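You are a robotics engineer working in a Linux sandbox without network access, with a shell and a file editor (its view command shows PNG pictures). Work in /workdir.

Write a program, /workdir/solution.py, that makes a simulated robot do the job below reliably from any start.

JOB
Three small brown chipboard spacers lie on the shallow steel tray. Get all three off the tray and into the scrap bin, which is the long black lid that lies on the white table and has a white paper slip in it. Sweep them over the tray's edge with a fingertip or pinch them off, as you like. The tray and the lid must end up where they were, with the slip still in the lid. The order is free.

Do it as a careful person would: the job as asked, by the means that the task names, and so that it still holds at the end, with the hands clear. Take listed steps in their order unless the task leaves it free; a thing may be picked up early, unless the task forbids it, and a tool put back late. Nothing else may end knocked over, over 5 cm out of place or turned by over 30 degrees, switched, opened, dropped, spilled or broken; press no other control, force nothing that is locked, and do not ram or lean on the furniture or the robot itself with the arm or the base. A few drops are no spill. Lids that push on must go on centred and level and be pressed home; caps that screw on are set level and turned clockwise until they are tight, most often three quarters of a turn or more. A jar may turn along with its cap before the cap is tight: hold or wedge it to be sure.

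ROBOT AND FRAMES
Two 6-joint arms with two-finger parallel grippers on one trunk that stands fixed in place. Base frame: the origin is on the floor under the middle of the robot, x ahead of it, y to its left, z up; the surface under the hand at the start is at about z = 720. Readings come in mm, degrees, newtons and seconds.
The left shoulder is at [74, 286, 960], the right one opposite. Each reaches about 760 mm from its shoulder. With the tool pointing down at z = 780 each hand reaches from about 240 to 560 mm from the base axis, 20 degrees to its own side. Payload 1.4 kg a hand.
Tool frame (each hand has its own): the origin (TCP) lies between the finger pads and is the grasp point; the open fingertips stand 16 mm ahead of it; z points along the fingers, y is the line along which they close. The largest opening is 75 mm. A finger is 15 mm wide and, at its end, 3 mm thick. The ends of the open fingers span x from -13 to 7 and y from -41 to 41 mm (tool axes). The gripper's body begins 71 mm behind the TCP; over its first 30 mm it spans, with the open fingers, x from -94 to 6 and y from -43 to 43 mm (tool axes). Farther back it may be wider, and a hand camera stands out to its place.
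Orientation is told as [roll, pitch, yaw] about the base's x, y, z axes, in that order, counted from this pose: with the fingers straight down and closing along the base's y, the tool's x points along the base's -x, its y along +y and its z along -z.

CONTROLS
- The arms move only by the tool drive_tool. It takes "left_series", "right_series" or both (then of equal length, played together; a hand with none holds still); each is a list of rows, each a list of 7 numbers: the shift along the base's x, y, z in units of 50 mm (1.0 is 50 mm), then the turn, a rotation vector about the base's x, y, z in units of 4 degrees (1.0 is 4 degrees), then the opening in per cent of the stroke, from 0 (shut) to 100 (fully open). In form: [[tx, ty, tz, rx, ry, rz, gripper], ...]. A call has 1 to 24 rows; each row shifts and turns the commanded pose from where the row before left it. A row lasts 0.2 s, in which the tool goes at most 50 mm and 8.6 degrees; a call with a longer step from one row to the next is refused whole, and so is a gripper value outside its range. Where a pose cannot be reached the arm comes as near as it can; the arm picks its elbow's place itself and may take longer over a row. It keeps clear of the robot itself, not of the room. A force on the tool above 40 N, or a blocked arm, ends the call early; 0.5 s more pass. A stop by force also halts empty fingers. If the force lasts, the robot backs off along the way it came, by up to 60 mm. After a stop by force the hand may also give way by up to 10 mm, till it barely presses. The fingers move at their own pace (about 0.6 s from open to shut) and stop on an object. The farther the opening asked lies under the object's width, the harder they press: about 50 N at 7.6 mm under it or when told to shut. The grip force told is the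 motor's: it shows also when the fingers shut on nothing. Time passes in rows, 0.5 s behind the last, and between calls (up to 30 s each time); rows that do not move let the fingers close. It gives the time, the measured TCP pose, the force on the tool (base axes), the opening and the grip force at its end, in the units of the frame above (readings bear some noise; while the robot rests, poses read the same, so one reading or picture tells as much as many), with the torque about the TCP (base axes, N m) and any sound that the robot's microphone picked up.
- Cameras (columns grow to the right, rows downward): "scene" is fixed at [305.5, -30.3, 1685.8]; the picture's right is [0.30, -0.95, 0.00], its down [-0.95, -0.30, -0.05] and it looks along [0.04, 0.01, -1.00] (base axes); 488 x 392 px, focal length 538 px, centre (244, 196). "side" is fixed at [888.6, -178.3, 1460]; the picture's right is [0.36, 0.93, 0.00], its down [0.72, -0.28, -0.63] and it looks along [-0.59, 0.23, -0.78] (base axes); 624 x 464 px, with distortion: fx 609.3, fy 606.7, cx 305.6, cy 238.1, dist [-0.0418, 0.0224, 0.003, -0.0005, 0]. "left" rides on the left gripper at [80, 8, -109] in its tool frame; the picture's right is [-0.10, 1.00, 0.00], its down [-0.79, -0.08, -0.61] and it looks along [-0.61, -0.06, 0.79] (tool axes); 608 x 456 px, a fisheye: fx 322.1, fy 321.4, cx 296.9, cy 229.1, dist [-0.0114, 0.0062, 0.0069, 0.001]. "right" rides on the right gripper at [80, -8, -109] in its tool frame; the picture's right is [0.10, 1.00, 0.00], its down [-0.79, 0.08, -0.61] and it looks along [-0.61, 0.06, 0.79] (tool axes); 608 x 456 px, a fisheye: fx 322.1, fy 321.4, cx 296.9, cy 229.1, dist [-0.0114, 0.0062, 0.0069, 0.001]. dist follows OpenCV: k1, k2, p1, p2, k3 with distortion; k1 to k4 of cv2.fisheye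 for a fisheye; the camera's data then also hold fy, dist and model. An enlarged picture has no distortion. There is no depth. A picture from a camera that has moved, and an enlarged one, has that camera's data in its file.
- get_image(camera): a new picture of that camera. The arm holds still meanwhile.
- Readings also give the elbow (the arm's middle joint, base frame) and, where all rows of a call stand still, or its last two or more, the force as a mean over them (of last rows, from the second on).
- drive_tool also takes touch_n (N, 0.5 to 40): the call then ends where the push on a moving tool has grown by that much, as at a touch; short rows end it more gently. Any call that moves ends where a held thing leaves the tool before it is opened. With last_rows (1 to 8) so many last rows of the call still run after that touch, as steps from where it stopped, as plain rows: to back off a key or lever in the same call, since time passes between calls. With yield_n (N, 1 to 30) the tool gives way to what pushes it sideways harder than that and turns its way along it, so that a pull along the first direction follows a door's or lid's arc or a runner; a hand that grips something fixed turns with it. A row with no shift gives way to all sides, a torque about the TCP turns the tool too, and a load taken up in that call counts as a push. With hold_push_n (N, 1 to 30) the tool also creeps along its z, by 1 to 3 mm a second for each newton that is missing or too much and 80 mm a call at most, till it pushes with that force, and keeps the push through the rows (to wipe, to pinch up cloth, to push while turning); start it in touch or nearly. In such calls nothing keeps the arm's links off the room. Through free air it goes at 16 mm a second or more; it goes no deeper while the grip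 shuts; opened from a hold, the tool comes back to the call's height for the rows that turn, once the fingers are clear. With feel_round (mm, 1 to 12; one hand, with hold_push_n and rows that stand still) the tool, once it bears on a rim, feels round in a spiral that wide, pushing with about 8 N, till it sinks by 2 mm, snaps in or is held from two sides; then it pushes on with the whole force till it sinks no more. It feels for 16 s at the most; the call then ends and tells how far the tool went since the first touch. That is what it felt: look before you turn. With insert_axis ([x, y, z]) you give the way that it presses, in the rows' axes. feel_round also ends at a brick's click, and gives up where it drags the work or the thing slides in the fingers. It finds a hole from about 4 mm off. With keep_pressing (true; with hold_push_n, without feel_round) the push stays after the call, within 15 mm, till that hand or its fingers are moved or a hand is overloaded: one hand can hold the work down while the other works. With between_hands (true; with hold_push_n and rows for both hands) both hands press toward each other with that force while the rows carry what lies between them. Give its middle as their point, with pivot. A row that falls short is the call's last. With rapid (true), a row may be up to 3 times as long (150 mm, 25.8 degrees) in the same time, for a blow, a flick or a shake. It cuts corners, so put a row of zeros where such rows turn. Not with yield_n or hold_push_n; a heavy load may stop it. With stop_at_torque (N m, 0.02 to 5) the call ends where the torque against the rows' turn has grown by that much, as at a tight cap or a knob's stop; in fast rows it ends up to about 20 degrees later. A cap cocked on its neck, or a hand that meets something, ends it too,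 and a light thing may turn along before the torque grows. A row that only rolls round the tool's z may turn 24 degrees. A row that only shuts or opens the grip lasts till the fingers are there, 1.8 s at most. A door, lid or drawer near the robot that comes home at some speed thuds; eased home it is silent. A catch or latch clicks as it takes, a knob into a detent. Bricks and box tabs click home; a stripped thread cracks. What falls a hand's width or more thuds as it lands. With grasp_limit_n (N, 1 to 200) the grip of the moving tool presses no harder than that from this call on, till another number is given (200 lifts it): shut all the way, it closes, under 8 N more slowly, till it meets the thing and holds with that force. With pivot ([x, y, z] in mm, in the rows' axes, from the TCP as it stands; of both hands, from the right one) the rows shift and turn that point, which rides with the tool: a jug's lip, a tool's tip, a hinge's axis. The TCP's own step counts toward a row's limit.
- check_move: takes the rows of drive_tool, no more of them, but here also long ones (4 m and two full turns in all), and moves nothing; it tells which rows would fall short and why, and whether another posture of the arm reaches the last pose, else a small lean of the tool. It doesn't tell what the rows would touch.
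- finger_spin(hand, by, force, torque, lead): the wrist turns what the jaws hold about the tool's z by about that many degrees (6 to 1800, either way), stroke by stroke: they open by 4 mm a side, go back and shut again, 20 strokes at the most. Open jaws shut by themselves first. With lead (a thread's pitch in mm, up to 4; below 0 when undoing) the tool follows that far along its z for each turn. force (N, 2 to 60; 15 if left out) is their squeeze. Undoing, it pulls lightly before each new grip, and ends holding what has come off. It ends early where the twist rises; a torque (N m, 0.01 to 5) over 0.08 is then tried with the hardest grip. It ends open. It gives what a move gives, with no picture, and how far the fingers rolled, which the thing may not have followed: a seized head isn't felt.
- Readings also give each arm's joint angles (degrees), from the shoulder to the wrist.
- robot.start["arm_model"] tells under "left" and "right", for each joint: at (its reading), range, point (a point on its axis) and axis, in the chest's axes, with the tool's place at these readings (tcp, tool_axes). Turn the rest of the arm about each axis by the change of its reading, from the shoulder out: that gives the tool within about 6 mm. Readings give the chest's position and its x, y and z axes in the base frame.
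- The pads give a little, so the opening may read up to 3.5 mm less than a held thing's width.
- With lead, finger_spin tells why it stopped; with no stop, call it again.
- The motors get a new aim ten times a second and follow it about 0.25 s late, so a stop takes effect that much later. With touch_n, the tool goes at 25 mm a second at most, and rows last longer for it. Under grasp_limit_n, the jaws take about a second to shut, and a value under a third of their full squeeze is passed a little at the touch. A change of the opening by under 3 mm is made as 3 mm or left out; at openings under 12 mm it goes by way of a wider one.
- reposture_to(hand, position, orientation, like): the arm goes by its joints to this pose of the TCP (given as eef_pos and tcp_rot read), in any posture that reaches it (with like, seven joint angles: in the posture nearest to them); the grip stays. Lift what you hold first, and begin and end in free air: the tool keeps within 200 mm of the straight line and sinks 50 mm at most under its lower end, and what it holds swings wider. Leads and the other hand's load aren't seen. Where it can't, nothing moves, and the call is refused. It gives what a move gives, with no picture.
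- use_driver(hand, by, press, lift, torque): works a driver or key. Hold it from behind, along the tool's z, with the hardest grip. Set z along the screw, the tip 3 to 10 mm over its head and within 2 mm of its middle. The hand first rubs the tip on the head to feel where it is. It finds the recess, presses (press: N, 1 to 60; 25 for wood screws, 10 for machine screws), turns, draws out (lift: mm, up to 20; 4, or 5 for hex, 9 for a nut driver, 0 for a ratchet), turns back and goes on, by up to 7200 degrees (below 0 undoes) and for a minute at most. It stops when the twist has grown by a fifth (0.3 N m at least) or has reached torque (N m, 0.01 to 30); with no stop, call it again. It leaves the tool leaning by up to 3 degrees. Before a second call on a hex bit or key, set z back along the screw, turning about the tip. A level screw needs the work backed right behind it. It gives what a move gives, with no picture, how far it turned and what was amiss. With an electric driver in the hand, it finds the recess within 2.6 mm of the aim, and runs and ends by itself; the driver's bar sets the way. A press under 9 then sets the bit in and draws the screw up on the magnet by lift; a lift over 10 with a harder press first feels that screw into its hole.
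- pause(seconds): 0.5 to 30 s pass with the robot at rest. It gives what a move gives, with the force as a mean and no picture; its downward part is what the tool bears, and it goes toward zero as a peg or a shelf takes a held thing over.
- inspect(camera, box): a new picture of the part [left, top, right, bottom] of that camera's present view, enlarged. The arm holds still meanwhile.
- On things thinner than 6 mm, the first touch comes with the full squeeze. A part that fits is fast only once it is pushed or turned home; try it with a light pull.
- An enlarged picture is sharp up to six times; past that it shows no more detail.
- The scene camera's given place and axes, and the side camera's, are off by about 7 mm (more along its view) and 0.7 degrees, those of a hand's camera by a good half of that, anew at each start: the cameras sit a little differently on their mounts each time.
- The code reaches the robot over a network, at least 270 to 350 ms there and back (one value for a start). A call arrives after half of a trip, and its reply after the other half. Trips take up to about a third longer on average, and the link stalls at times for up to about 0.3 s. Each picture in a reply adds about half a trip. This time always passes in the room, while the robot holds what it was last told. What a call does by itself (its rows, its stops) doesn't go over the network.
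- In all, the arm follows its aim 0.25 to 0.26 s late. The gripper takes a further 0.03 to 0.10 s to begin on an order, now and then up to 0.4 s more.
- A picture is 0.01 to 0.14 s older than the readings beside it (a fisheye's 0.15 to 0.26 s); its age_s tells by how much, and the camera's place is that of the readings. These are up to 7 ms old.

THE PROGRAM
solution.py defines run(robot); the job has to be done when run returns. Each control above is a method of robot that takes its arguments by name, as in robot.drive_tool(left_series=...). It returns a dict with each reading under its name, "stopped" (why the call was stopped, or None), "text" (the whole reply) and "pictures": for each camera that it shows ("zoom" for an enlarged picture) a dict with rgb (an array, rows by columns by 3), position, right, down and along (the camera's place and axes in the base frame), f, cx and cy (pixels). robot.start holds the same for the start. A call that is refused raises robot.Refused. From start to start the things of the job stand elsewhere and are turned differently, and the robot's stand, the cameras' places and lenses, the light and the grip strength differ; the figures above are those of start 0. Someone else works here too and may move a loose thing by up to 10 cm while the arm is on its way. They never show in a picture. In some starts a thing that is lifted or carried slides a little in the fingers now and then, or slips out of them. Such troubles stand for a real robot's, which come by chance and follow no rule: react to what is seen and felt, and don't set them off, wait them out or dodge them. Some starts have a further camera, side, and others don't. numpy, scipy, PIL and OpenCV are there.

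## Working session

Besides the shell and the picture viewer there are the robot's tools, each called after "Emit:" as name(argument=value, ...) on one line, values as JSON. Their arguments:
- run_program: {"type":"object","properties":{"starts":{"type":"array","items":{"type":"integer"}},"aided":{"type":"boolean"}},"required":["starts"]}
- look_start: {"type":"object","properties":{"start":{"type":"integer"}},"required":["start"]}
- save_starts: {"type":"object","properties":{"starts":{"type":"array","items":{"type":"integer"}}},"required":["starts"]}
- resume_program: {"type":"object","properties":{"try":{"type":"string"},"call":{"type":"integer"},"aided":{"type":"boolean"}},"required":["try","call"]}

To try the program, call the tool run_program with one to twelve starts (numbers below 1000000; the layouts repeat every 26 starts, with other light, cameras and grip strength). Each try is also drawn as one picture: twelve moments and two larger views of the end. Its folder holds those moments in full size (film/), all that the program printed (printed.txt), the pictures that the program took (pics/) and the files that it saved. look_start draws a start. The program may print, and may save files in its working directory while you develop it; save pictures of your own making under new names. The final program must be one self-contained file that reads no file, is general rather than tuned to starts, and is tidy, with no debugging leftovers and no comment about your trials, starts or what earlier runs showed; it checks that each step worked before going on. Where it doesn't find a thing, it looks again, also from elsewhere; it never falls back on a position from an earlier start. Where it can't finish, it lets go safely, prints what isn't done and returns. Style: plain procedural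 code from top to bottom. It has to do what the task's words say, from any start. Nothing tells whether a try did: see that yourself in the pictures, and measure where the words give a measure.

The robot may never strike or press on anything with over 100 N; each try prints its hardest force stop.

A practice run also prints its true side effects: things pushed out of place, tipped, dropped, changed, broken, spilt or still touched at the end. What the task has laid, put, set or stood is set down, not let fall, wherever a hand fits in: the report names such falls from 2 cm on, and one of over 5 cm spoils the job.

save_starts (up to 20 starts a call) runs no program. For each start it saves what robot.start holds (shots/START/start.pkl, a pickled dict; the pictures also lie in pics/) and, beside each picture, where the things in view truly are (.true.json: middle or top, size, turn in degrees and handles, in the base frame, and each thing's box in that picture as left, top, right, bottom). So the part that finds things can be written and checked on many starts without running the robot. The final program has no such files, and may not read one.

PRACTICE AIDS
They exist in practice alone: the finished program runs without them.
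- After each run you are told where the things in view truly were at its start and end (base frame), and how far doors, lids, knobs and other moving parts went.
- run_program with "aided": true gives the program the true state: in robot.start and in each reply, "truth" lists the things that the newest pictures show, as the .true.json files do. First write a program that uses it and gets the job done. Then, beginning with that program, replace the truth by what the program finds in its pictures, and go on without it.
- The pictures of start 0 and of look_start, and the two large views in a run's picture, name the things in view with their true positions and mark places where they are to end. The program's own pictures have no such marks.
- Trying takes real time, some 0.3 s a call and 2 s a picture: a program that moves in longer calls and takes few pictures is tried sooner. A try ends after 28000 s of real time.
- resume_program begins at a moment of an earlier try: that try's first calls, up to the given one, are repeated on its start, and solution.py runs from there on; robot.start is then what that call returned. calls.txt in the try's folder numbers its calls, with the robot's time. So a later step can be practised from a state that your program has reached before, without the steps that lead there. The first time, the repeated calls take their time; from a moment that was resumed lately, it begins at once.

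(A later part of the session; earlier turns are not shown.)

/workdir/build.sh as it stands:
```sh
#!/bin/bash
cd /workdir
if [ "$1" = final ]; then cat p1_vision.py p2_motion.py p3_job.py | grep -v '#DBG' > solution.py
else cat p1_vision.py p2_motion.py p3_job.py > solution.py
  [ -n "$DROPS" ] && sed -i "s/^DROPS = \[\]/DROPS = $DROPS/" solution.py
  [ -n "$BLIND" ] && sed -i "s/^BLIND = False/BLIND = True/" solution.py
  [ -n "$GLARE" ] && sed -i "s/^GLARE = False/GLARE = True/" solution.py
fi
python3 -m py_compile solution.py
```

```bash
cd /workdir && cat runs/034_start500008/log.txt | tail -60; echo ------; cat runs/034_start500013/log.txt | tail -50; cat runs/034_start500008/printed.txt; cat runs/034_start500013/printed.txt
```

```text
   found [ 453.6 -243.6  783.2] error [ 0.1  0.1 -0.1]
   sighted [ 453.5 -243.5  784. ] off [ 0.2 12.4  0. ] tilt [ 0.4  2.3 -2.2] rise -0.8
   TRUTH core[500,-385,729]/90 dish[509,-225,783]/112 lid[441,-63,748]/-158 offcut[453,-248,782]/-158 offcut[472,-178,761]/-164/tilt71 offcut[525,-111,726]/-158/tilt180 slip[370,-24,725]/0
   again: tray [2.5 1.3] 0.93
   grip plan 10.6 0.0 [-0.  0.  0.] 46.0
      95.0 right aim [ 456.3 -243.6  811.6] read [457.4, -243.0, 816.0] [-2.8, 1.1, 115.0] tip [ 457.6 -242.9  799.2] F [-0.2, -0.1, 2.5] w 45.2 q4 101.9 42.8  
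   off [-1.4 -3.6  0. ] 18.9 twist [-1.  -0.2  0.9]
      99.3 right aim [ 456.3 -243.6  789.7] read [458.0, -243.3, 797.9] [-2.8, 1.1, 114.9] tip [ 458.2 -243.2  781.1] F [-3.1, -1.4, 3.7] w 45.2 q4 103.1 39.4  
      100.6 right aim [ 456.3 -243.6  785.7] read [458.1, -243.4, 797.5] [-2.8, 1.2, 114.9] tip [ 458.3 -243.3  780.7] F [-2.2, -0.9, 5.6] w 45.2 q4 103.1 39.3  
      101.7 right aim [ 456.3 -243.6  788.7] read [458.2, -243.6, 797.8] [-2.8, 1.2, 114.9] tip [ 458.4 -243.5  781. ] F [-1.4, 0.2, 4.7] w 45.2 q4 103.1 39.4  
   touch 0.7
      104.0 right aim [ 456.3 -243.6  788.7] read [457.8, -243.7, 797.7] [-2.7, 1.6, 114.9] tip [ 458.  -243.7  780.9] F [-0.3, 0.4, 4.5] w 29.3 q4 103.1 39.4  
   lay plan 4.5 [ 457.8 -123.8  724. ] [-60.  12. -52.] [-0.  0.  0.]
      107.1 right aim [ 456.3 -243.6  848.8] read [453.2, -244.8, 840.7] [-1.1, 1.4, 115.0] tip [ 453.  -244.9  823.9] F [-3.1, -0.9, -1.6] w 29.3 q4 98.9 49.5  
      108.5 right aim [ 435.5 -201.4  848.8] read [435.2, -202.7, 844.0] [-1.4, 1.2, 115.0] tip [ 435.1 -202.7  827.2] F [7.4, 2.7, -1.0] w 29.3 q4 100.1 49.4  
      109.8 right aim [ 435.5 -201.4  848.8] read [434.8, -202.8, 843.7] [-1.3, 1.2, 115.1] tip [ 434.6 -202.9  826.9] F [1.6, 1.5, -1.0] w 50.3 q4 100.1 49.5  
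DROPPED (47, 3)
      114.2 right aim [ 190. -460. 1000.] read [189.7, -459.1, 998.6] [-0.3, 0.3, 0.4] tip [ 189.  -459.1  981.8] F [-0.1, 1.8, -0.9] w 75.0 q4 107.8 80.2  
   TRUTH core[500,-385,729]/90 dish[509,-225,783]/112 lid[441,-63,748]/-158 offcut[427,-191,756]/-158/tilt64 offcut[472,-178,761]/-164/tilt71 offcut[525,-111,726]/-158/tilt180
   lid/tray [447.3 -73.9 776. ] 0.56 0.9 1.6666666666666667
   on tray 1 [] []
   lean [ 1. 59. 62.]
survey scene lid [447.3 -73.9 776. ] tray [ 509.2 -232.2  790. ] slip 1 todo done [ 527.3 -119.9  728. ] leaning [array([ 437.1, -215. ,  785.7])]
      121.7 right aim [ 410.9 -210.2  838.8] read [412.6, -210.1, 839.1] [-2.2, 1.3, 115.9] tip [ 412.7 -210.1  822.3] F [-3.6, -3.2, 0.1] w 0.0 q4 108.9 44.8  
   TRUTH core[500,-385,729]/90 dish[509,-225,783]/112 lid[441,-63,748]/-158 offcut[427,-191,756]/-158/tilt64 offcut[472,-178,761]/-164/tilt71 offcut[525,-111,726]/-158/tilt180 slip[370,-25,725]/0
   again: tray [10.1  2.5] 0.78
      125.5 right aim [ 410.4 -200.1  824.5] read [411.7, -201.5, 825.8] [-1.8, 1.1, 116.1] tip [ 411.6 -201.5  809. ] F [1.1, -0.2, 1.7] w 0.0 q4 108.9 43.0  
   topple right 45 [-1.  1. 46.]
      127.2 right aim [ 410.9 -198.8  810.5] read [413.8, -198.7, 813.8] [-2.2, 1.1, 116.1] tip [ 413.9 -198.6  797. ] F [-0.3, -0.8, 0.9] w 0.0 q4 109.5 40.3  
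   topple right 32 [ 0.7 -2.1 34. ]
      128.8 right aim [ 409.3 -200.2  794.5] read [415.5, -201.1, 804.0] [-2.4, 2.3, 116.0] tip [ 415.7 -201.3  787.2] F [-0.1, -0.6, 3.7] w 0.0 q4 110.5 37.8  
   topple right 18 [-2.5 -2.8 24.2]
      130.8 right aim [ 405.9 -199.3  770.4] read [415.1, -202.7, 791.9] [-2.4, 2.6, 115.8] tip [ 415.4 -203.   775.1] F [-3.2, -1.5, 11.9] w 0.1 q4 111.6 35.2  
   topple right 0 [-3.9 -1.8 12.1]
      133.1 right aim [ 405.9 -199.3  848.8] read [404.0, -204.0, 842.8] [0.1, 1.1, 115.9] tip [ 403.5 -204.2  826. ] F [-0.1, -1.3, -3.2] w 0.0 q4 107.3 48.3  
      137.4 right aim [ 190. -460. 1000.] read [190.6, -460.1, 999.3] [-0.4, -0.1, 0.7] tip [ 190.  -460.1  982.5] F [-1.2, 1.8, -1.7] w 75.0 q4 107.6 80.0  
   TRUTH core[500,-385,729]/90 dish[511,-230,783]/115 lid[441,-63,748]/-158 offcut[429,-194,754]/-155/tilt54 offcut[484,-175,758]/-161/tilt69 offcut[525,-111,726]/-158/tilt180
   lid/tray [446.7 -74.1 776. ] 0.57 0.93 1.6666666666666667
   on tray 2 [] []
   lean [ 1.  27.6 61.6]
survey scene lid [446.7 -74.1 776. ] tray [ 512.8 -237.5  790. ] slip 1 todo done [ 438.7 -204.1  728. ] [ 526.7 -120.1  728. ] leaning [array([ 469.3, -207.5,  785.2])]
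      144.5 right aim [ 446.7 -203.3  838.8] read [445.4, -204.5, 841.4] [-2.1, 1.1, 115.7] tip [ 445.4 -204.4  824.6] F [-5.2, -1.2, -0.8] w 15.8 q4 98.7 48.9  
   TRUTH core[500,-385,729]/90 dish[511,-230,783]/115 lid[441,-63,748]/-158 offcut[429,-194,754]/-155/tilt54 offcut[484,-175,758]/-161/tilt69 offcut[525,-111,726]/-158/tilt180 slip[370,-24,725]/0
   again: tray [14.6  0. ] 0.83
      149.8 right aim [ 446.2 -188.   822.8] read [445.3, -189.0, 824.3] [-1.8, 1.3, 116.3] tip [ 445.3 -189.   807.5] F [-3.4, -1.4, -0.2] w 0.0 q4 98.4 46.6  
   topple right 45 [-0.1  0.2 44.5]
      151.3 right aim [ 446.3 -187.8  810.3] read [449.5, -186.1, 814.0] [-2.5, 1.3, 116.3] tip [ 449.7 -186.   797.2] F [0.4, 0.7, 2.4] w 0.0 q4 98.6 44.2  
   topple right 32 [ 0.8 -5.  34.2]
      153.1 right aim [ 442.2 -190.5  794.1] read [445.7, -188.6, 798.5] [-2.1, 1.3, 115.9] tip [ 445.7 -188.6  781.7] F [-0.6, -0.1, 1.7] w 0.0 q4 100.5 41.4  
   topple right 18 [ 0.1 -0.4 18.7]
      154.8 right aim [ 441.9 -190.7  775.5] read [444.8, -188.6, 778.6] [-1.9, 1.2, 116.0] tip [ 444.8 -188.6  761.8] F [0.6, 0.7, 2.1] w 0.0 q4 101.7 38.0  
   topple right 0 [ 0.4  0.5 -1.2]
      157.1 right aim [ 497.3 -166.6  776.7] read [498.0, -166.2, 779.2] [-1.8, 1.2, 116.0] tip [ 498.  -166.2  762.4] F [-6.2, -2.0, 0.8] w 0.0 q4 81.3 47.6  
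      159.4 right aim [ 497.3 -166.6  848.8] read [494.5, -168.0, 837.6] [-0.1, 1.3, 116.1] tip [ 494.  -168.2  820.8] F [-0.9, -0.5, -1.9] w 0.0 q4 75.0 59.9  
      163.7 right aim [ 190. -460. 1000.] read [189.4, -459.9, 997.9] [0.0, 0.5, 0.6] tip [ 188.6 -459.8  981.1] F [-0.3, 0.0, -1.8] w 74.5 q4 107.7 80.3  
   TRUTH core[500,-385,729]/90 dish[514,-234,783]/117 lid[441,-63,748]/-158 offcut[434,-207,726]/-155 offcut[508,-157,754]/-137/tilt54 offcut[525,-111,726]/-158/tilt180
   lid/tray [441.  -64.9 776. ] 0.45 0.91 1.6666666666666667
   on tray 2 [] []
   lean [ 0.6  2.7 51. ]
survey scene lid [441.  -64.9 776. ] tray [ 515.4 -240.3  790. ] slip 1 todo done [ 435.  -208.9  728. ] [ 527.  -120.9  728. ] [ 519.  -166.9  728. ] leaning []
------
   off [ 3.9  2.1 -0. ] 13.6 twist [0.1 0.2 0.4]
      152.3 right aim [409.4 -12.2 802.6] read [407.4, -10.1, 813.0] [-0.5, 0.2, 79.6] tip [407.5 -10.  794.7] F [-0.7, -1.0, 1.9] w 53.9 q4 59.6 63.9  
      153.6 right aim [409.4 -12.2 798.6] read [407.1, -10.4, 809.9] [-0.4, 0.3, 79.6] tip [407.2 -10.3 791.6] F [1.3, 3.0, 2.7] w 53.9 q4 59.7 63.6  
      154.9 right aim [409.4 -12.2 794.6] read [407.1, -10.4, 809.6] [-0.4, 0.3, 79.6] tip [407.2 -10.3 791.3] F [2.9, 2.5, 4.6] w 53.9 q4 59.8 63.5  
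      156.0 right aim [409.4 -12.2 797.6] read [407.1, -10.4, 809.8] [-0.4, 0.3, 79.6] tip [407.2 -10.3 791.5] F [0.7, 1.4, 3.2] w 53.9 q4 59.8 63.6  
   touch 0.4
      158.7 right aim [409.4 -12.2 797.6] read [406.7, -10.1, 809.7] [-0.4, 0.3, 79.7] tip [406.8 -10.  791.4] F [-0.2, 0.2, 4.1] w 29.3 q4 59.8 63.6  
   lay plan 9.8 [386.5  70.3 728.9] [-48.  -24.  -47.1] [ 7.8 -1.7  0. ]
      161.4 right aim [409.4 -12.2 850.3] read [403.4, -13.8, 843.2] [0.6, 1.7, 79.7] tip [403.1 -14.  824.9] F [2.0, 1.5, -1.5] w 29.3 q4 54.2 71.8  
      163.3 right aim [386.   68.1 840.1] read [385.2, 66.1, 846.1] [-0.6, -7.0, 77.9] tip [385.8  68.2 827.9] F [4.9, 6.3, 1.5] w 29.3 q4 43.9 69.5  
      165.5 right aim [386.8  70.1 781.1] read [386.2, 70.4, 790.3] [-0.3, -7.6, 78.0] tip [386.7  72.7 772.2] F [-2.3, -3.4, 2.3] w 29.3 q4 51.1 59.0  
   lower 40 [0.3 2.4 3.3]
      167.2 right aim [386.6  67.8 749.8] read [384.8, 68.3, 756.7] [0.0, -6.9, 78.1] tip [385.2  70.4 738.5] F [-8.0, -8.6, 0.0] w 29.3 q4 53.6 54.6  
   lower 12 [-1.3  0.1 -2.3]
      168.9 right aim [386.6  67.8 737.1] read [385.8, 69.1, 749.5] [-0.1, -7.2, 78.1] tip [386.2  71.3 731.4] F [-0.5, 0.9, 3.5] w 29.3 q4 53.8 53.3  
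      170.2 right aim [386.6  67.8 733.1] read [385.8, 69.0, 749.2] [-0.1, -7.2, 78.1] tip [386.2  71.2 731.1] F [-1.3, -0.8, 3.9] w 29.3 q4 53.8 53.3  
      171.3 right aim [386.6  67.8 736.1] read [385.9, 69.0, 749.3] [-0.1, -7.2, 78.1] tip [386.3  71.2 731.2] F [-0.6, -1.1, 2.6] w 29.3 q4 53.8 53.3  
   laid 2.3 [-0.1  0.9  2.3]
      172.3 right aim [386.6  67.8 743.1] read [386.0, 68.9, 749.7] [-0.1, -7.2, 78.1] tip [386.4  71.1 731.6] F [-2.1, -1.0, 2.3] w 29.3 q4 53.7 53.4  
      173.4 right aim [386.6  67.8 746.1] read [385.2, 68.2, 749.8] [0.0, -6.9, 78.1] tip [385.6  70.3 731.6] F [1.4, 1.9, 0.2] w 29.3 q4 53.7 53.7  
      174.4 right aim [386.6  67.8 749.1] read [383.7, 67.0, 750.3] [0.2, -6.6, 78.1] tip [384.   69.  732.1] F [0.9, 0.8, 0.2] w 29.3 q4 53.7 54.1  
      175.5 right aim [386.6  67.8 752.1] read [383.1, 65.1, 750.3] [0.5, -6.2, 78.0] tip [383.3  67.  732.1] F [-0.6, 0.0, -1.0] w 29.3 q4 53.7 54.6  
      176.7 right aim [386.6  67.8 755.1] read [382.4, 64.3, 750.9] [0.6, -6.0, 78.0] tip [382.6  66.2 732.7] F [1.0, 1.2, -2.2] w 29.3 q4 53.6 54.9  
   let go at 1.6
      178.0 right aim [386.6  67.8 755.1] read [382.2, 64.5, 750.9] [0.6, -6.0, 78.1] tip [382.4  66.4 732.7] F [1.1, 0.9, -1.8] w 42.3 q4 53.6 54.9  
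      180.5 right aim [386.6  67.8 850.2] read [382.9, 63.4, 842.5] [0.9, -5.4, 78.1] tip [383.   65.2 824.3] F [0.0, -0.8, -2.7] w 42.3 q4 40.4 72.8  
      184.4 right aim [ 190. -460. 1000.] read [187.9, -460.7, 1001.2] [0.0, 0.1, -0.3] tip [ 187.9 -460.5  982.9] F [-1.4, 1.2, -1.5] w 75.1 q4 107.0 80.8  
   TRUTH lid[377,127,748]/168 offcut[338,27,726]/-135 offcut[356,7,763]/174/tilt73 offcut[381,59,726]/168 slip[341,199,725]/0
   lid/tray [386.3 134.3 776. ] 0.61 0.83 1.6666666666666667
   lid/tray [386.  132.4 776. ] 0.48 0.56 1.6666666666666667
   on tray 2 [] []
   lean [ 0.3 40.  50. ]
   TRUTH lid[377,127,748]/168 offcut[338,27,726]/-135 offcut[356,7,763]/174/tilt73 offcut[381,59,726]/168 slip[341,199,725]/0
   lid/tray [374.4 122.6 776. ] 0.77 0.96 1.6666666666666667
   lid/tray [378.7 123.7 776. ] 0.52 0.6 1.6666666666666667
   on tray 2 [] []
   lean [ 0.2 23.  51.5]
      195.1 left aim [350.6 -37.  883. ] read [350.7, -34.0, 885.9] [0.2, -0.1, -100.6] tip [350.7 -34.  869.9] F [-6.7, 10.0, -2.4] w 75.1 q4 57.0 74.2  
   TRUTH core[501,-220,729]/90 dish[341,-48,783]/79 lid[377,127,748]/168 offcut[338,27,726]/-135 offcut[356,7,763]/174/tilt73 offcut[381,59,726]/168 slip[341,199,725]/0
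   again: tray [11.3  0. ] 0.98
   on tray 1 [] []
   lean [ 0.5 -5.3 51. ]
      201.6 left aim [ 190.  460. 1000.] read [189.5, 458.3, 999.1] [0.2, 0.1, 0.5] tip [189.5 458.4 983.1] F [-2.2, -3.5, -2.9] w 75.1 q4 107.7 80.2  
      205.8 right aim [350.6 -37.  885.3] read [346.6, -38.6, 888.9] [0.1, 0.6, 78.2] tip [346.5 -38.5 870.6] F [-6.0, -5.8, -1.8] w 75.1 q4 76.7 67.1  
   TRUTH core[501,-220,729]/90 dish[341,-48,783]/79 lid[377,127,748]/168 offcut[338,27,726]/-135 offcut[356,7,763]/174/tilt73 offcut[381,59,726]/168 slip[341,199,725]/0
   again: tray [14.7  1.2] 0.96
   on tray 0 [] []
   lean [ 0.  0. 68.]
      211.7 right aim [ 190. -460. 1000.] read [185.3, -460.9, 1002.6] [-0.4, 0.4, -0.4] tip [ 185.2 -460.8  984.3] F [-2.1, 3.7, -3.4] w 75.1 q4 107.1 81.1  
survey scene lid [386.3 134.3 776. ] tray [350.6 -37.  790. ] slip 1 todo done [390.3  68.3 728. ] [348.3  38.3 728. ] leaning []
That move didn't work: looking again.
That move didn't work: looking again.
That move didn't work: looking again.
A spacer leans on the tray: tipping it over.
A spacer leans on the tray: tipping it over.
All spacers are in the lid.
That move didn't work: looking again.
That move didn't work: looking again.
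A spacer leans on the tray: tipping it over.
That move didn't work: looking again.
Not done: only 2 spacer(s) can be seen in the lid.
```

```bash
cd /workdir && cat t_lean.py; cat mont.py; cat ends.py; ls runs | tail -30; ls runs/034_start500013/pics | tr '\n' ' '; grep -n "topple\|TRUTH\|lean \|survey\|DROPPED" runs/034_start500013/log.txt | cut -c1-220 | head -60
```

```text
import sys,glob,os,numpy as np,cv2
from multiprocessing import Pool
import solution as N
from t_cmp import load
N.log=lambda *a:None
def one(run):
    out=[]
    for cam in ('scene','side'):
        files=sorted(glob.glob(f'{run}/pics/*_{cam}.png'))
        if len(files)<2: continue
        t=N.tint_of(load(files[0])); known=None
        for f in files[1:]:
            p=N.develop(load(f),t)
            if known is None:
                pair=N.find_lid_and_tray(p,None)
                if not pair: continue
                known={'lid':pair[0],'tray':pair[1]}
            pair=N.find_again(p,known) or (known['lid'],known['tray'])
            N.leaning_spacers(p,*pair)
            out.append(([round(float(x),2) for x in N.LEAN_SCORE],f[5:]))
    return out
if __name__=='__main__':
    runs=sorted(sum((glob.glob(f'runs/{r}_start*') for r in sys.argv[1:]),[]))
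    with Pool(2) as P: R=sorted(sum(P.map(one,runs),[]),reverse=True)
    print(len(R))
    for r in R[:12]: print(r)
import sys,cv2,numpy as np
ims=[]
H=int(sys.argv[1])
for a in sys.argv[3:]:
    r,n=a.split('/')
    im=cv2.imread(f'runs/{r}/pics/{n}.png')
    im=cv2.resize(im,(int(im.shape[1]*H/im.shape[0]),H),interpolation=cv2.INTER_AREA)
    cv2.putText(im,a.replace('_start',':'),(4,14),0,0.45,(0,255,255),1)
    ims.append(im)
n=int(sys.argv[2])
rows=[np.hstack(ims[k:k+n]) for k in range(0,len(ims),n)]
W=max(r.shape[1] for r in rows)
cv2.imwrite('view/a.png',np.vstack([np.pad(r,((0,0),(0,W-r.shape[1]),(0,0))) for r in rows]))
import sys,glob,cv2,numpy as np
ims=[]
for d in sorted(glob.glob(f'runs/{sys.argv[1]}_start*')):
    f=sorted(glob.glob(d+'/film/*.png'))
    a,b=(cv2.imread(x)[:,70:570] for x in (f[0],f[-1]))
    b=b.copy(); cv2.putText(b,d.split('start')[-1],(4,22),0,0.7,(0,255,255),2)
    ims.append(cv2.resize(b,None,fx=0.8,fy=0.8,interpolation=cv2.INTER_AREA))
while len(ims)%4: ims.append(np.zeros_like(ims[0]))
cv2.imwrite('view/a.png',np.vstack([np.hstack(ims[k:k+4]) for k in range(0,len(ims),4)]))
030_start500013
030_start500014
030_start500015
030_start500016
030_start500017
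030_start500018
030_start500019
030_start500020
030_start500021
030_start500022
030_start500023
030_start500024
031_start500025
031_start500026
032_start500004
032_start500008
032_start500010
032_start500013
032_start500017
032_start500019
033_start500004
033_start500008
033_start500013
033_start500019
034_start500006
034_start500008
034_start500010
034_start500013
034_start500017
034_start500019
000_left.json 000_left.png 000_right.json 000_right.png 000_scene.json 000_scene.png 000_side.json 000_side.png 004_scene.json 004_scene.png 005_zoom.json 005_zoom.png 009_zoom.json 009_zoom.png 010_zoom.json 010_zoom.png 011_right.json 011_right.png 015_zoom.json 015_zoom.png 027_scene.json 027_scene.png 028_zoom.json 028_zoom.png 032_zoom.json 032_zoom.png 033_zoom.json 033_zoom.png 034_right.json 034_right.png 038_zoom.json 038_zoom.png 050_scene.json 050_scene.png 051_zoom.json 051_zoom.png 055_right.json 055_right.png 066_scene.json 066_scene.png 067_zoom.json 067_zoom.png 071_zoom.json 071_zoom.png 072_zoom.json 072_zoom.png 073_right.json 073_right.png 077_zoom.json 077_zoom.png 088_scene.json 088_scene.png 089_zoom.json 089_zoom.png 093_zoom.json 093_zoom.png 094_zoom.json 094_zoom.png 095_right.json 095_right.png 096_right.json 096_right.png 100_zoom.json 100_zoom.png 124_scene.json 124_scene.png 125_zoom.json 125_zoom.png 126_side.json 126_side.png 127_zoom.json 127_zoom.png 131_left.json 131_left.png 132_zoom.json 132_zoom.png 137_right.json 137_right.png 138_zoom.json 138_zoom.png 5:   TRUTH lid[377,127,748]/168 offcut[281,-31,782]/168 offcut[340,-44,782]/168 offcut[398,-57,782]/168 slip[341,199,725]/0
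8:   lean [ 0.  0. 68.]
9:survey scene lid [387.2 134.3 776. ] tray [347.6 -34.9 790. ] slip 1 todo [407.8 -47.7 784. ] [349.4 -35.3 784. ] [291.1 -22.8 784. ] done leaning []
15:   TRUTH core[501,-220,729]/90 dish[340,-44,783]/78 lid[377,127,748]/168 offcut[281,-31,782]/168 offcut[340,-44,782]/168 offcut[398,-57,782]/168 slip[341,199,725]/0
29:DROPPED (47, 0)
31:   TRUTH lid[377,127,748]/168 offcut[281,-32,782]/168 offcut[349,-1,792]/168 offcut[398,-57,782]/168 slip[341,199,725]/0
34:   lean [  0.3 -14.   50. ]
35:survey scene lid [386.5 134.5 776. ] tray [348.8 -35.1 790. ] slip 1 todo [407.7 -48.2 784. ] [291.1 -23.5 784. ] [362.2   8.7 784. ] done leaning []
42:   TRUTH core[501,-220,729]/90 dish[340,-44,783]/78 lid[377,127,748]/168 offcut[281,-32,782]/168 offcut[349,-1,792]/168 offcut[398,-57,782]/168 slip[341,199,725]/0
56:DROPPED (47, -3)
58:   TRUTH lid[377,127,748]/168 offcut[297,27,757]/168/tilt66 offcut[349,-1,792]/169 offcut[398,-57,782]/168 slip[341,199,725]/0
61:   lean [ 1.  55.  63.5]
62:survey scene lid [387.1 134.4 776. ] tray [348.8 -35.1 790. ] slip 1 todo [407.6 -48.5 784. ] [361.9   8.3 784. ] done leaning [array([304.5,  20.4, 786.6])]
64:   TRUTH core[501,-220,729]/90 dish[340,-45,783]/78 lid[377,127,748]/168 offcut[297,27,757]/168/tilt66 offcut[349,-1,792]/169 offcut[398,-57,782]/168 slip[341,199,725]/0
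67:   topple right 45 [-0.9  0.5 38.9]
69:   topple right 32 [ 0.1  0.2 34.1]
71:   topple right 18 [ 3.1 -1.1 24.8]
73:   topple right 0 [1.1 0.1 0.8]
77:   TRUTH lid[377,127,748]/168 offcut[339,28,726]/-135 offcut[357,8,762]/177/tilt73 offcut[399,-59,782]/169 slip[341,199,725]/0
80:   lean [  0.3 -16.   65. ]
81:survey scene lid [387.1 134.4 776. ] tray [348.6 -36.4 790. ] slip 1 todo [408.1 -49.8 784. ] done [349.1  38.4 728. ] leaning []
86:   TRUTH core[501,-220,729]/90 dish[340,-48,783]/79 lid[377,127,748]/168 offcut[339,28,726]/-135 offcut[357,8,762]/177/tilt73 offcut[399,-59,782]/169 slip[341,199,725]/0
100:DROPPED (47, 3)
102:   TRUTH lid[377,127,748]/168 offcut[339,28,726]/-135 offcut[357,7,762]/176/tilt73 offcut[406,-15,792]/169 slip[341,199,725]/0
106:   lean [  0.3 -17.   64.2]
107:survey scene lid [386.1 130.6 776. ] tray [347.9 -37.7 790. ] slip 1 todo [419.6  -5.7 784. ] done [350.1  38.6 728. ] leaning []
112:   TRUTH core[501,-220,729]/90 dish[340,-48,783]/79 lid[377,127,748]/168 offcut[339,28,726]/-135 offcut[357,7,762]/176/tilt73 offcut[406,-15,792]/169 slip[341,199,725]/0
115:   TRUTH core[501,-220,729]/90 dish[340,-48,783]/79 lid[377,127,748]/168 offcut[339,28,726]/-135 offcut[357,7,762]/176/tilt73 offcut[406,-15,792]/169 slip[341,199,725]/0
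146:   TRUTH lid[377,127,748]/168 offcut[338,27,726]/-135 offcut[356,7,763]/174/tilt73 offcut[381,59,726]/168 slip[341,199,725]/0
150:   lean [ 0.3 40.  50. ]
151:   TRUTH lid[377,127,748]/168 offcut[338,27,726]/-135 offcut[356,7,763]/174/tilt73 offcut[381,59,726]/168 slip[341,199,725]/0
155:   lean [ 0.2 23.  51.5]
157:   TRUTH core[501,-220,729]/90 dish[341,-48,783]/79 lid[377,127,748]/168 offcut[338,27,726]/-135 offcut[356,7,763]/174/tilt73 offcut[381,59,726]/168 slip[341,199,725]/0
160:   lean [ 0.5 -5.3 51. ]
163:   TRUTH core[501,-220,729]/90 dish[341,-48,783]/79 lid[377,127,748]/168 offcut[338,27,726]/-135 offcut[356,7,763]/174/tilt73 offcut[381,59,726]/168 slip[341,199,725]/0
166:   lean [ 0.  0. 68.]
168:survey scene lid [386.3 134.3 776. ] tray [350.6 -37.  790. ] slip 1 todo done [390.3  68.3 728. ] [348.3  38.3 728. ] leaning []
```

```bash
cd /workdir && python3 mont.py 390 3 034_start500013/066_scene 034_start500013/067_zoom 034_start500013/126_side 034_start500013/131_left 034_start500013/132_zoom 034_start500013/137_right
```

```text
(no output)
```

View /workdir/view/a.png

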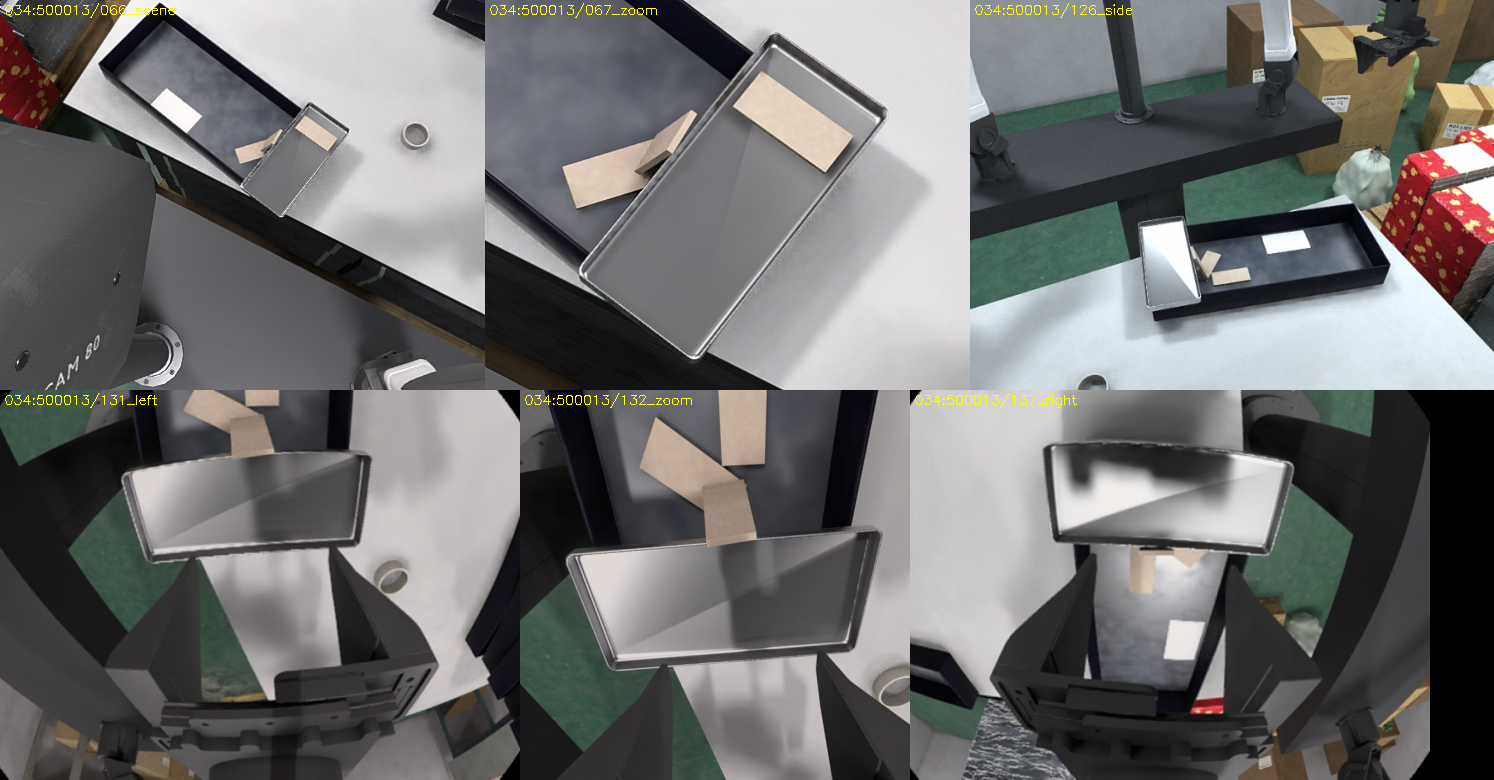

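```bash
cd /workdir && DROPS="[None,(51,0)]" ./build.sh && grep -n "^DROPS" solution.py
```

```text
41:DROPS = [None,(51,0)]  #DBG
```

Emit:
run_program(starts=[500001,500002,500004,500006,500008,500010,500013,500017,500019,500021], aided=true)

```text
start 500001: the program ran to its end; ended at 136 s after 80 calls; force stops 0; side effects: none; picture: runs/035_start500001/film.png
truly, at the start (base frame, mm): chipboard offcut middle [267.0, 136.0, 782.0], turned 21.0 degrees; long black lid middle [386.0, -5.0, 748.0], turned 21.0 degrees; chipboard offcut middle [323.0, 158.0, 782.0], turned 21.0 degrees; chipboard offcut middle [378.0, 180.0, 782.0], turned 21.0 degrees; steel glue dish middle [323.0, 158.0, 783.0], turned -69.0 degrees; white paper slip middle [456.0, -45.0, 725.0], its own corners [[449.0, -96.0, 724.0], [496.0, -78.0, 724.0], [463.0, 6.0, 724.0], [416.0, -12.0, 724.0]], 100% lying open; empty tape core middle [312.0, -320.0, 729.0], turned 90.0 degrees
truly, at the end (base frame, mm): chipboard offcut middle [305.0, 52.0, 726.0], turned 22.0 degrees; long black lid middle [386.0, -5.0, 748.0], turned 21.0 degrees; chipboard offcut middle [350.0, 64.0, 726.0], turned 21.0 degrees; chipboard offcut middle [380.0, -13.0, 726.0], turned 22.0 degrees; empty tape core middle [312.0, -320.0, 729.0], turned 90.0 degrees; steel glue dish middle [323.0, 159.0, 783.0], turned -69.0 degrees
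That move didn't work: looking again.
All spacers are in the lid.

start 500002: the program ran to its end; ended at 143 s after 85 calls; force stops 0; side effects: none; picture: runs/035_start500002/film.png
truly, at the start (base frame, mm): chipboard offcut middle [273.0, 91.0, 782.0], turned 69.0 degrees; long black lid middle [458.0, 84.0, 748.0], turned 69.0 degrees; chipboard offcut middle [295.0, 147.0, 782.0], turned 69.0 degrees; chipboard offcut middle [316.0, 203.0, 782.0], turned 69.0 degrees; steel glue dish middle [295.0, 147.0, 783.0], turned -21.0 degrees; empty tape core middle [353.0, -270.0, 729.0], turned 90.0 degrees; white paper slip middle [535.0, 109.0, 725.0], its own corners [[568.0, 70.0, 724.0], [585.0, 116.0, 724.0], [501.0, 149.0, 724.0], [484.0, 102.0, 724.0]], 100% lying open
truly, at the end (base frame, mm): chipboard offcut middle [463.0, 66.0, 726.0], turned 69.0 degrees; long black lid middle [458.0, 84.0, 748.0], turned 69.0 degrees; chipboard offcut middle [381.0, 101.0, 726.0], turned 68.0 degrees; chipboard offcut middle [398.0, 171.0, 726.0], turned 70.0 degrees; empty tape core middle [353.0, -270.0, 729.0], turned 90.0 degrees; steel glue dish middle [293.0, 147.0, 783.0], turned -21.0 degrees
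That move didn't work: looking again.
All spacers are in the lid.

start 500004: the program ran to its end; ended at 135 s after 82 calls; force stops 0; side effects: none; picture: runs/035_start500004/film.png
truly, at the start (base frame, mm): chipboard offcut middle [265.0, 155.0, 782.0], turned 90.0 degrees; long black lid middle [440.0, 213.0, 748.0], turned 90.0 degrees; chipboard offcut middle [265.0, 215.0, 782.0], turned 90.0 degrees; chipboard offcut middle [266.0, 275.0, 782.0], turned 90.0 degrees; steel glue dish middle [265.0, 215.0, 783.0], turned 0.0 degrees; empty tape core middle [335.0, -220.0, 729.0], turned 90.0 degrees; white paper slip middle [503.0, 263.0, 725.0], its own corners [[548.0, 238.0, 724.0], [548.0, 288.0, 724.0], [458.0, 289.0, 724.0], [458.0, 239.0, 724.0]], 100% lying open
truly, at the end (base frame, mm): chipboard offcut middle [448.0, 200.0, 726.0], turned 89.0 degrees; long black lid middle [440.0, 213.0, 748.0], turned 90.0 degrees; chipboard offcut middle [358.0, 202.0, 726.0], turned 89.0 degrees; chipboard offcut middle [357.0, 272.0, 726.0], turned 90.0 degrees; steel glue dish middle [263.0, 215.0, 783.0], turned 0.0 degrees; empty tape core middle [335.0, -220.0, 729.0], turned 90.0 degrees
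That move didn't work: looking again.
All spacers are in the lid.

start 500006: the program ran to its end; ended at 146 s after 86 calls; force stops 0; side effects: none; picture: runs/035_start500006/film.png
truly, at the start (base frame, mm): chipboard offcut middle [545.0, -140.0, 782.0], turned -176.0 degrees; long black lid middle [473.0, 30.0, 748.0], turned -176.0 degrees; chipboard offcut middle [485.0, -144.0, 782.0], turned -176.0 degrees; chipboard offcut middle [426.0, -149.0, 782.0], turned -176.0 degrees; white paper slip middle [418.0, 89.0, 725.0], its own corners [[440.0, 135.0, 724.0], [390.0, 132.0, 724.0], [396.0, 42.0, 724.0], [446.0, 46.0, 724.0]], 100% lying open; steel glue dish middle [485.0, -144.0, 783.0], turned 94.0 degrees; empty tape core middle [450.0, -438.0, 729.0], turned 90.0 degrees
truly, at the end (base frame, mm): chipboard offcut middle [499.0, -44.0, 726.0], turned -175.0 degrees; long black lid middle [473.0, 30.0, 748.0], turned -176.0 degrees; chipboard offcut middle [449.0, -50.0, 726.0], turned -176.0 degrees; chipboard offcut middle [414.0, -48.0, 726.0], turned -176.0 degrees; empty tape core middle [450.0, -438.0, 729.0], turned 90.0 degrees
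That move didn't work: looking again.
All spacers are in the lid.

start 500008: the program ran to its end; ended at 157 s after 87 calls; force stops 0; side effects: none; picture: runs/035_start500008/film.png
truly, at the start (base frame, mm): chipboard offcut middle [563.0, -202.0, 782.0], turned -158.0 degrees; long black lid middle [441.0, -63.0, 748.0], turned -158.0 degrees; chipboard offcut middle [507.0, -225.0, 782.0], turned -158.0 degrees; chipboard offcut middle [452.0, -247.0, 782.0], turned -158.0 degrees; white paper slip middle [370.0, -24.0, 725.0], its own corners [[376.0, 27.0, 724.0], [330.0, 8.0, 724.0], [364.0, -75.0, 724.0], [410.0, -57.0, 724.0]], 100% lying open; steel glue dish middle [507.0, -225.0, 783.0], turned 112.0 degrees; empty tape core middle [500.0, -385.0, 729.0], turned 90.0 degrees
truly, at the end (base frame, mm): chipboard offcut middle [527.0, -117.0, 726.0], turned -158.0 degrees; long black lid middle [441.0, -63.0, 748.0], turned -158.0 degrees; chipboard offcut middle [453.0, -133.0, 726.0], turned -158.0 degrees; chipboard offcut middle [448.0, -46.0, 726.0], turned -156.0 degrees; empty tape core middle [500.0, -385.0, 729.0], turned 90.0 degrees; steel glue dish middle [510.0, -224.0, 783.0], turned 112.0 degrees
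That move didn't work: looking again.
All spacers are in the lid.

start 500010: the program ran to its end; ended at 150 s after 83 calls; force stops 0; side effects: none; picture: runs/035_start500010/film.png
truly, at the start (base frame, mm): chipboard offcut middle [407.0, 59.0, 782.0], turned -20.0 degrees; long black lid middle [403.0, -126.0, 748.0], turned -20.0 degrees; chipboard offcut middle [463.0, 38.0, 782.0], turned -20.0 degrees; chipboard offcut middle [520.0, 18.0, 782.0], turned -20.0 degrees; white paper slip middle [429.0, -202.0, 725.0], its own corners [[390.0, -236.0, 724.0], [437.0, -253.0, 724.0], [468.0, -168.0, 724.0], [421.0, -151.0, 724.0]], 100% lying open; steel glue dish middle [463.0, 38.0, 783.0], turned -110.0 degrees; empty tape core middle [450.0, -413.0, 729.0], turned 90.0 degrees
truly, at the end (base frame, mm): chipboard offcut middle [378.0, -24.0, 729.0], turned -20.0 degrees; long black lid middle [403.0, -126.0, 748.0], turned -20.0 degrees; chipboard offcut middle [402.0, -40.0, 726.0], turned -21.0 degrees; chipboard offcut middle [442.0, -68.0, 726.0], turned -19.0 degrees; empty tape core middle [450.0, -413.0, 729.0], turned 90.0 degrees; white paper slip middle [429.0, -202.0, 725.0], its own corners [[390.0, -236.0, 724.0], [437.0, -253.0, 724.0], [468.0, -169.0, 724.0], [421.0, -151.0, 724.0]], 100% lying open
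That move didn't work: looking again.
All spacers are in the lid.

start 500013: the program ran to its end; ended at 145 s after 79 calls; force stops 0; side effects: none; picture: runs/035_start500013/film.png
truly, at the start (base frame, mm): chipboard offcut middle [398.0, -57.0, 782.0], turned 168.0 degrees; long black lid middle [377.0, 127.0, 748.0], turned 168.0 degrees; chipboard offcut middle [340.0, -44.0, 782.0], turned 168.0 degrees; chipboard offcut middle [281.0, -31.0, 782.0], turned 168.0 degrees; steel glue dish middle [340.0, -44.0, 783.0], turned 78.0 degrees; white paper slip middle [341.0, 199.0, 725.0], its own corners [[375.0, 238.0, 724.0], [326.0, 248.0, 724.0], [307.0, 160.0, 724.0], [356.0, 150.0, 724.0]], 100% lying open; empty tape core middle [501.0, -220.0, 729.0], turned 90.0 degrees
truly, at the end (base frame, mm): chipboard offcut middle [389.0, 139.0, 726.0], turned 167.0 degrees; long black lid middle [377.0, 127.0, 748.0], turned 168.0 degrees; chipboard offcut middle [348.0, 50.0, 726.0], turned 168.0 degrees; chipboard offcut middle [295.0, 50.0, 726.0], turned 167.0 degrees; white paper slip middle [341.0, 199.0, 725.0], its own corners [[375.0, 237.0, 724.0], [326.0, 248.0, 724.0], [307.0, 160.0, 724.0], [356.0, 150.0, 724.0]], 100% lying open
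That move didn't work: looking again.
All spacers are in the lid.

start 500017: the program ran to its end; ended at 196 s after 109 calls; force stops 0; side effects: none; picture: runs/035_start500017/film.png
truly, at the start (base frame, mm): chipboard offcut middle [429.0, -87.0, 782.0], turned 107.0 degrees; long black lid middle [578.0, 22.0, 748.0], turned 107.0 degrees; chipboard offcut middle [411.0, -29.0, 782.0], turned 107.0 degrees; chipboard offcut middle [393.0, 28.0, 782.0], turned 107.0 degrees; steel glue dish middle [411.0, -29.0, 783.0], turned 17.0 degrees; empty tape core middle [450.0, -277.0, 729.0], turned 90.0 degrees; white paper slip middle [623.0, 89.0, 725.0], its own corners [[673.0, 78.0, 724.0], [659.0, 126.0, 724.0], [573.0, 100.0, 724.0], [587.0, 52.0, 724.0]], 100% lying open
truly, at the end (base frame, mm): chipboard offcut middle [509.0, -23.0, 726.0], turned 107.0 degrees; long black lid middle [578.0, 22.0, 748.0], turned 107.0 degrees; chipboard offcut middle [495.0, 21.0, 726.0], turned 107.0 degrees; chipboard offcut middle [497.0, 23.0, 731.0], turned 106.0 degrees; empty tape core middle [450.0, -277.0, 729.0], turned 90.0 degrees
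That move didn't work: looking again.
All spacers are in the lid.

start 500019: the program ran to its end; ended at 138 s after 79 calls; force stops 0; side effects: none; picture: runs/035_start500019/film.png
truly, at the start (base frame, mm): chipboard offcut middle [505.0, 383.0, 782.0], turned -46.0 degrees; long black lid middle [422.0, 218.0, 748.0], turned -46.0 degrees; chipboard offcut middle [547.0, 340.0, 782.0], turned -46.0 degrees; chipboard offcut middle [589.0, 297.0, 782.0], turned -46.0 degrees; white paper slip middle [413.0, 138.0, 725.0], its own corners [[363.0, 124.0, 724.0], [398.0, 89.0, 724.0], [462.0, 152.0, 724.0], [428.0, 187.0, 724.0]], 100% lying open; empty tape core middle [450.0, -167.0, 729.0], turned 90.0 degrees
truly, at the end (base frame, mm): chipboard offcut middle [438.0, 315.0, 726.0], turned -46.0 degrees; long black lid middle [422.0, 218.0, 748.0], turned -46.0 degrees; chipboard offcut middle [435.0, 249.0, 726.0], turned -46.0 degrees; chipboard offcut middle [369.0, 184.0, 726.0], turned -47.0 degrees; steel glue dish middle [551.0, 338.0, 783.0], turned -135.0 degrees
That move didn't work: looking again.
All spacers are in the lid.

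start 500021: the program ran to its end; ended at 166 s after 95 calls; force stops 0; side effects: none; picture: runs/035_start500021/film.png
truly, at the start (base frame, mm): chipboard offcut middle [265.0, 60.0, 782.0], turned 86.0 degrees; long black lid middle [443.0, 109.0, 748.0], turned 86.0 degrees; chipboard offcut middle [269.0, 120.0, 782.0], turned 86.0 degrees; chipboard offcut middle [273.0, 180.0, 782.0], turned 86.0 degrees; steel glue dish middle [269.0, 120.0, 783.0], turned -4.0 degrees; empty tape core middle [304.0, -270.0, 729.0], turned 90.0 degrees; white paper slip middle [509.0, 156.0, 725.0], its own corners [[552.0, 128.0, 724.0], [555.0, 178.0, 724.0], [465.0, 183.0, 724.0], [462.0, 134.0, 724.0]], 100% lying open
truly, at the end (base frame, mm): chipboard offcut middle [320.0, 54.0, 758.0], turned 86.0 degrees; long black lid middle [443.0, 109.0, 748.0], turned 86.0 degrees; chipboard offcut middle [371.0, 128.0, 726.0], turned 86.0 degrees; chipboard offcut middle [453.0, 99.0, 726.0], turned 86.0 degrees; empty tape core middle [304.0, -270.0, 729.0], turned 90.0 degrees; steel glue dish middle [267.0, 120.0, 783.0], turned -4.0 degrees
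That move didn't work: looking again.
A spacer leans on the tray: tipping it over.
All spacers are in the lid.
```

```bash
cd /workdir && grep -n "topple\|TRUTH\|lean \|survey\|DROPPED" runs/035_start500021/log.txt | cut -c1-230 | tail -32; ls runs/035_start500021/pics | grep png | tr '\n' ' '; grep -n -A14 "leaning \[array" runs/035_start500021/log.txt | cut -c1-220
```

```text
5:   TRUTH core[304,-270,729]/90 dish[269,120,783]/-4 lid[443,109,748]/86 offcut[265,60,782]/86 offcut[269,120,782]/86 offcut[273,180,782]/86
9:   lean [ 0.  0. 68.]
10:survey scene lid [441.  113.9 776. ] tray [271.4 125.7 790. ] slip 1 todo [266.8  66.  784. ] [271.  125.2 784. ] [275.4 184.5 784. ] done leaning []
16:   TRUTH core[304,-270,729]/90 dish[269,120,783]/-4 lid[443,109,748]/86 offcut[265,60,782]/86 offcut[269,120,782]/86 offcut[273,180,782]/86 slip[509,156,725]/0
47:   TRUTH core[304,-270,729]/90 dish[268,120,783]/-4 lid[443,109,748]/86 offcut[265,60,782]/86 offcut[272,180,782]/86 offcut[372,128,726]/86
51:   lean [ 0.  -3.2 70.7]
52:survey scene lid [441.  113.9 776. ] tray [268.8 124.6 790. ] slip 1 todo [266.6  65.7 784. ] [275.2 184.2 784. ] done [373.  131.9 728. ] leaning []
58:   TRUTH core[304,-270,729]/90 dish[268,120,783]/-4 lid[443,109,748]/86 offcut[265,60,782]/86 offcut[272,180,782]/86 offcut[372,128,726]/86 slip[509,156,725]/0
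72:DROPPED (51, 0)
74:   TRUTH core[304,-270,729]/90 dish[268,120,783]/-4 lid[443,109,748]/86 offcut[272,180,782]/86 offcut[321,54,758]/86/tilt73 offcut[371,128,726]/86
78:   lean [  0.5 -64.   59. ]
79:survey scene lid [439.7 113.3 776. ] tray [270.1 124.6 790. ] slip 1 todo [274.8 183.9 784. ] done [373.7 133.3 728. ] leaning []
84:   TRUTH core[304,-270,729]/90 dish[268,120,783]/-4 lid[443,109,748]/86 offcut[272,180,782]/86 offcut[321,54,758]/86/tilt73 offcut[371,128,726]/86 slip[509,156,725]/0
114:   TRUTH core[304,-270,729]/90 dish[267,120,783]/-4 lid[443,109,748]/86 offcut[320,54,758]/86/tilt73 offcut[371,128,726]/86 offcut[453,99,726]/86
118:   lean [  0.5 -64.   59. ]
119:   TRUTH core[304,-270,729]/90 dish[267,120,783]/-4 lid[443,109,748]/86 offcut[320,54,758]/86/tilt73 offcut[371,128,726]/86 offcut[453,99,726]/86
124:   lean [  1.  -64.   69.5]
125:survey side lid [440.2 105.8 776. ] tray [266.9 118.  790. ] slip 1 todo done [302.2  33.8 728. ] [454.2  95.8 728. ] [372.2 125.8 728. ] leaning [array([307.7,  51.3, 789.5])]
127:   TRUTH core[304,-270,729]/90 dish[267,120,783]/-4 lid[443,109,748]/86 offcut[320,54,758]/86/tilt73 offcut[371,128,726]/86 offcut[453,99,726]/86 slip[509,156,725]/0
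130:   topple left 45 [ 0.7 -2.5 49.9]
132:   topple left 32 [-0.7 -0.3 32.6]
134:   topple left 18 [-0.9  0.1 17.9]
136:   topple left 0 [-0.2 -0.7 12.1]
139:   TRUTH core[304,-270,729]/90 dish[267,120,783]/-4 lid[443,109,748]/86 offcut[320,54,758]/86/tilt73 offcut[371,128,726]/86 offcut[453,99,726]/86
144:   lean [  0.5 -64.   59. ]
145:survey scene lid [439.5 114.  776. ] tray [269.8 125.3 790. ] slip 1 todo done [455.5 102.  728. ] [373.5 132.  728. ] leaning []
000_left.png 000_right.png 000_scene.png 000_side.png 004_scene.png 005_zoom.png 009_zoom.png 010_zoom.png 011_left.png 015_zoom.png 042_scene.png 043_zoom.png 047_zoom.png 048_zoom.png 049_left.png 053_zoom.png 065_scene.png 066_zoom.png 070_zoom.png 071_zoom.png 072_left.png 076_zoom.png 100_scene.png 101_zoom.png 102_side.png 103_zoom.png 108_left.png 116_scene.png 117_zoom.png 125:survey side lid [440.2 105.8 776. ] tray [266.9 118.  790. ] slip 1 todo done [302.2  33.8 728. ] [454.2  95.8 728. ] [372.2 125.8 728. ] leaning [array([307.7,  51.3, 789.5])]
126-      147.8 left aim [321.3  28.4 838.2] read [323.5, 28.9, 841.0] [0.9, 0.2, -1.1] tip [323.6  28.7 824.8] F [-5.9, 5.5, -0.7] w 21.1 q4 87.9 56.0  
127-   TRUTH core[304,-270,729]/90 dish[267,120,783]/-4 lid[443,109,748]/86 offcut[320,54,758]/86/tilt73 offcut[371,128,726]/86 offcut[453,99,726]/86 slip[509,156,725]/0
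128-   again: tray [2.5 0. ] 0.76
129-      152.9 left aim [319.5  32.6 822.2] read [321.9, 28.5, 829.1] [1.1, 0.2, -1.0] tip [322.   28.4 812.9] F [-0.1, 0.1, 0.7] w 0.6 q4 89.3 53.8  
130-   topple left 45 [ 0.7 -2.5 49.9]
131-      154.6 left aim [319.   35.  804.3] read [320.8, 30.6, 811.8] [1.5, 0.7, -0.8] tip [320.8  30.6 795.6] F [-1.0, 0.4, 1.6] w 0.6 q4 90.8 51.3  
132-   topple left 32 [-0.7 -0.3 32.6]
133-      156.0 left aim [319.7  35.2 789.6] read [320.6, 31.0, 797.1] [1.5, 0.7, -0.7] tip [320.6  31.  780.9] F [-1.2, 0.4, 1.2] w 0.6 q4 91.9 48.7  
134-   topple left 18 [-0.9  0.1 17.9]
135-      157.7 left aim [320.6  35.1 771.7] read [321.3, 30.2, 791.3] [1.5, 0.7, -0.7] tip [321.3  30.2 775.1] F [-0.6, -0.3, 7.2] w 0.6 q4 92.1 47.7  
136-   topple left 0 [-0.2 -0.7 12.1]
137-      160.0 left aim [320.6  35.1 848.2] read [316.6, 34.7, 842.0] [2.7, 2.1, -0.7] tip [316.2  35.1 825.8] F [-0.6, -0.1, -2.7] w 0.6 q4 87.5 58.7  
138-      163.3 left aim [ 190.  460. 1000.] read [188.3, 459.5, 999.4] [0.2, 0.0, -0.1] tip [188.4 459.1 983.2] F [-0.5, -2.4, -1.5] w 74.7 q4 107.8 80.2  
139-   TRUTH core[304,-270,729]/90 dish[267,120,783]/-4 lid[443,109,748]/86 offcut[320,54,758]/86/tilt73 offcut[371,128,726]/86 offcut[453,99,726]/86
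```

```bash
cd /workdir && python3 mont.py 390 3 035_start500021/100_scene 035_start500021/101_zoom 035_start500021/102_side 035_start500021/103_zoom 035_start500021/108_left 035_start500021/117_zoom
```

```text
(no output)
```

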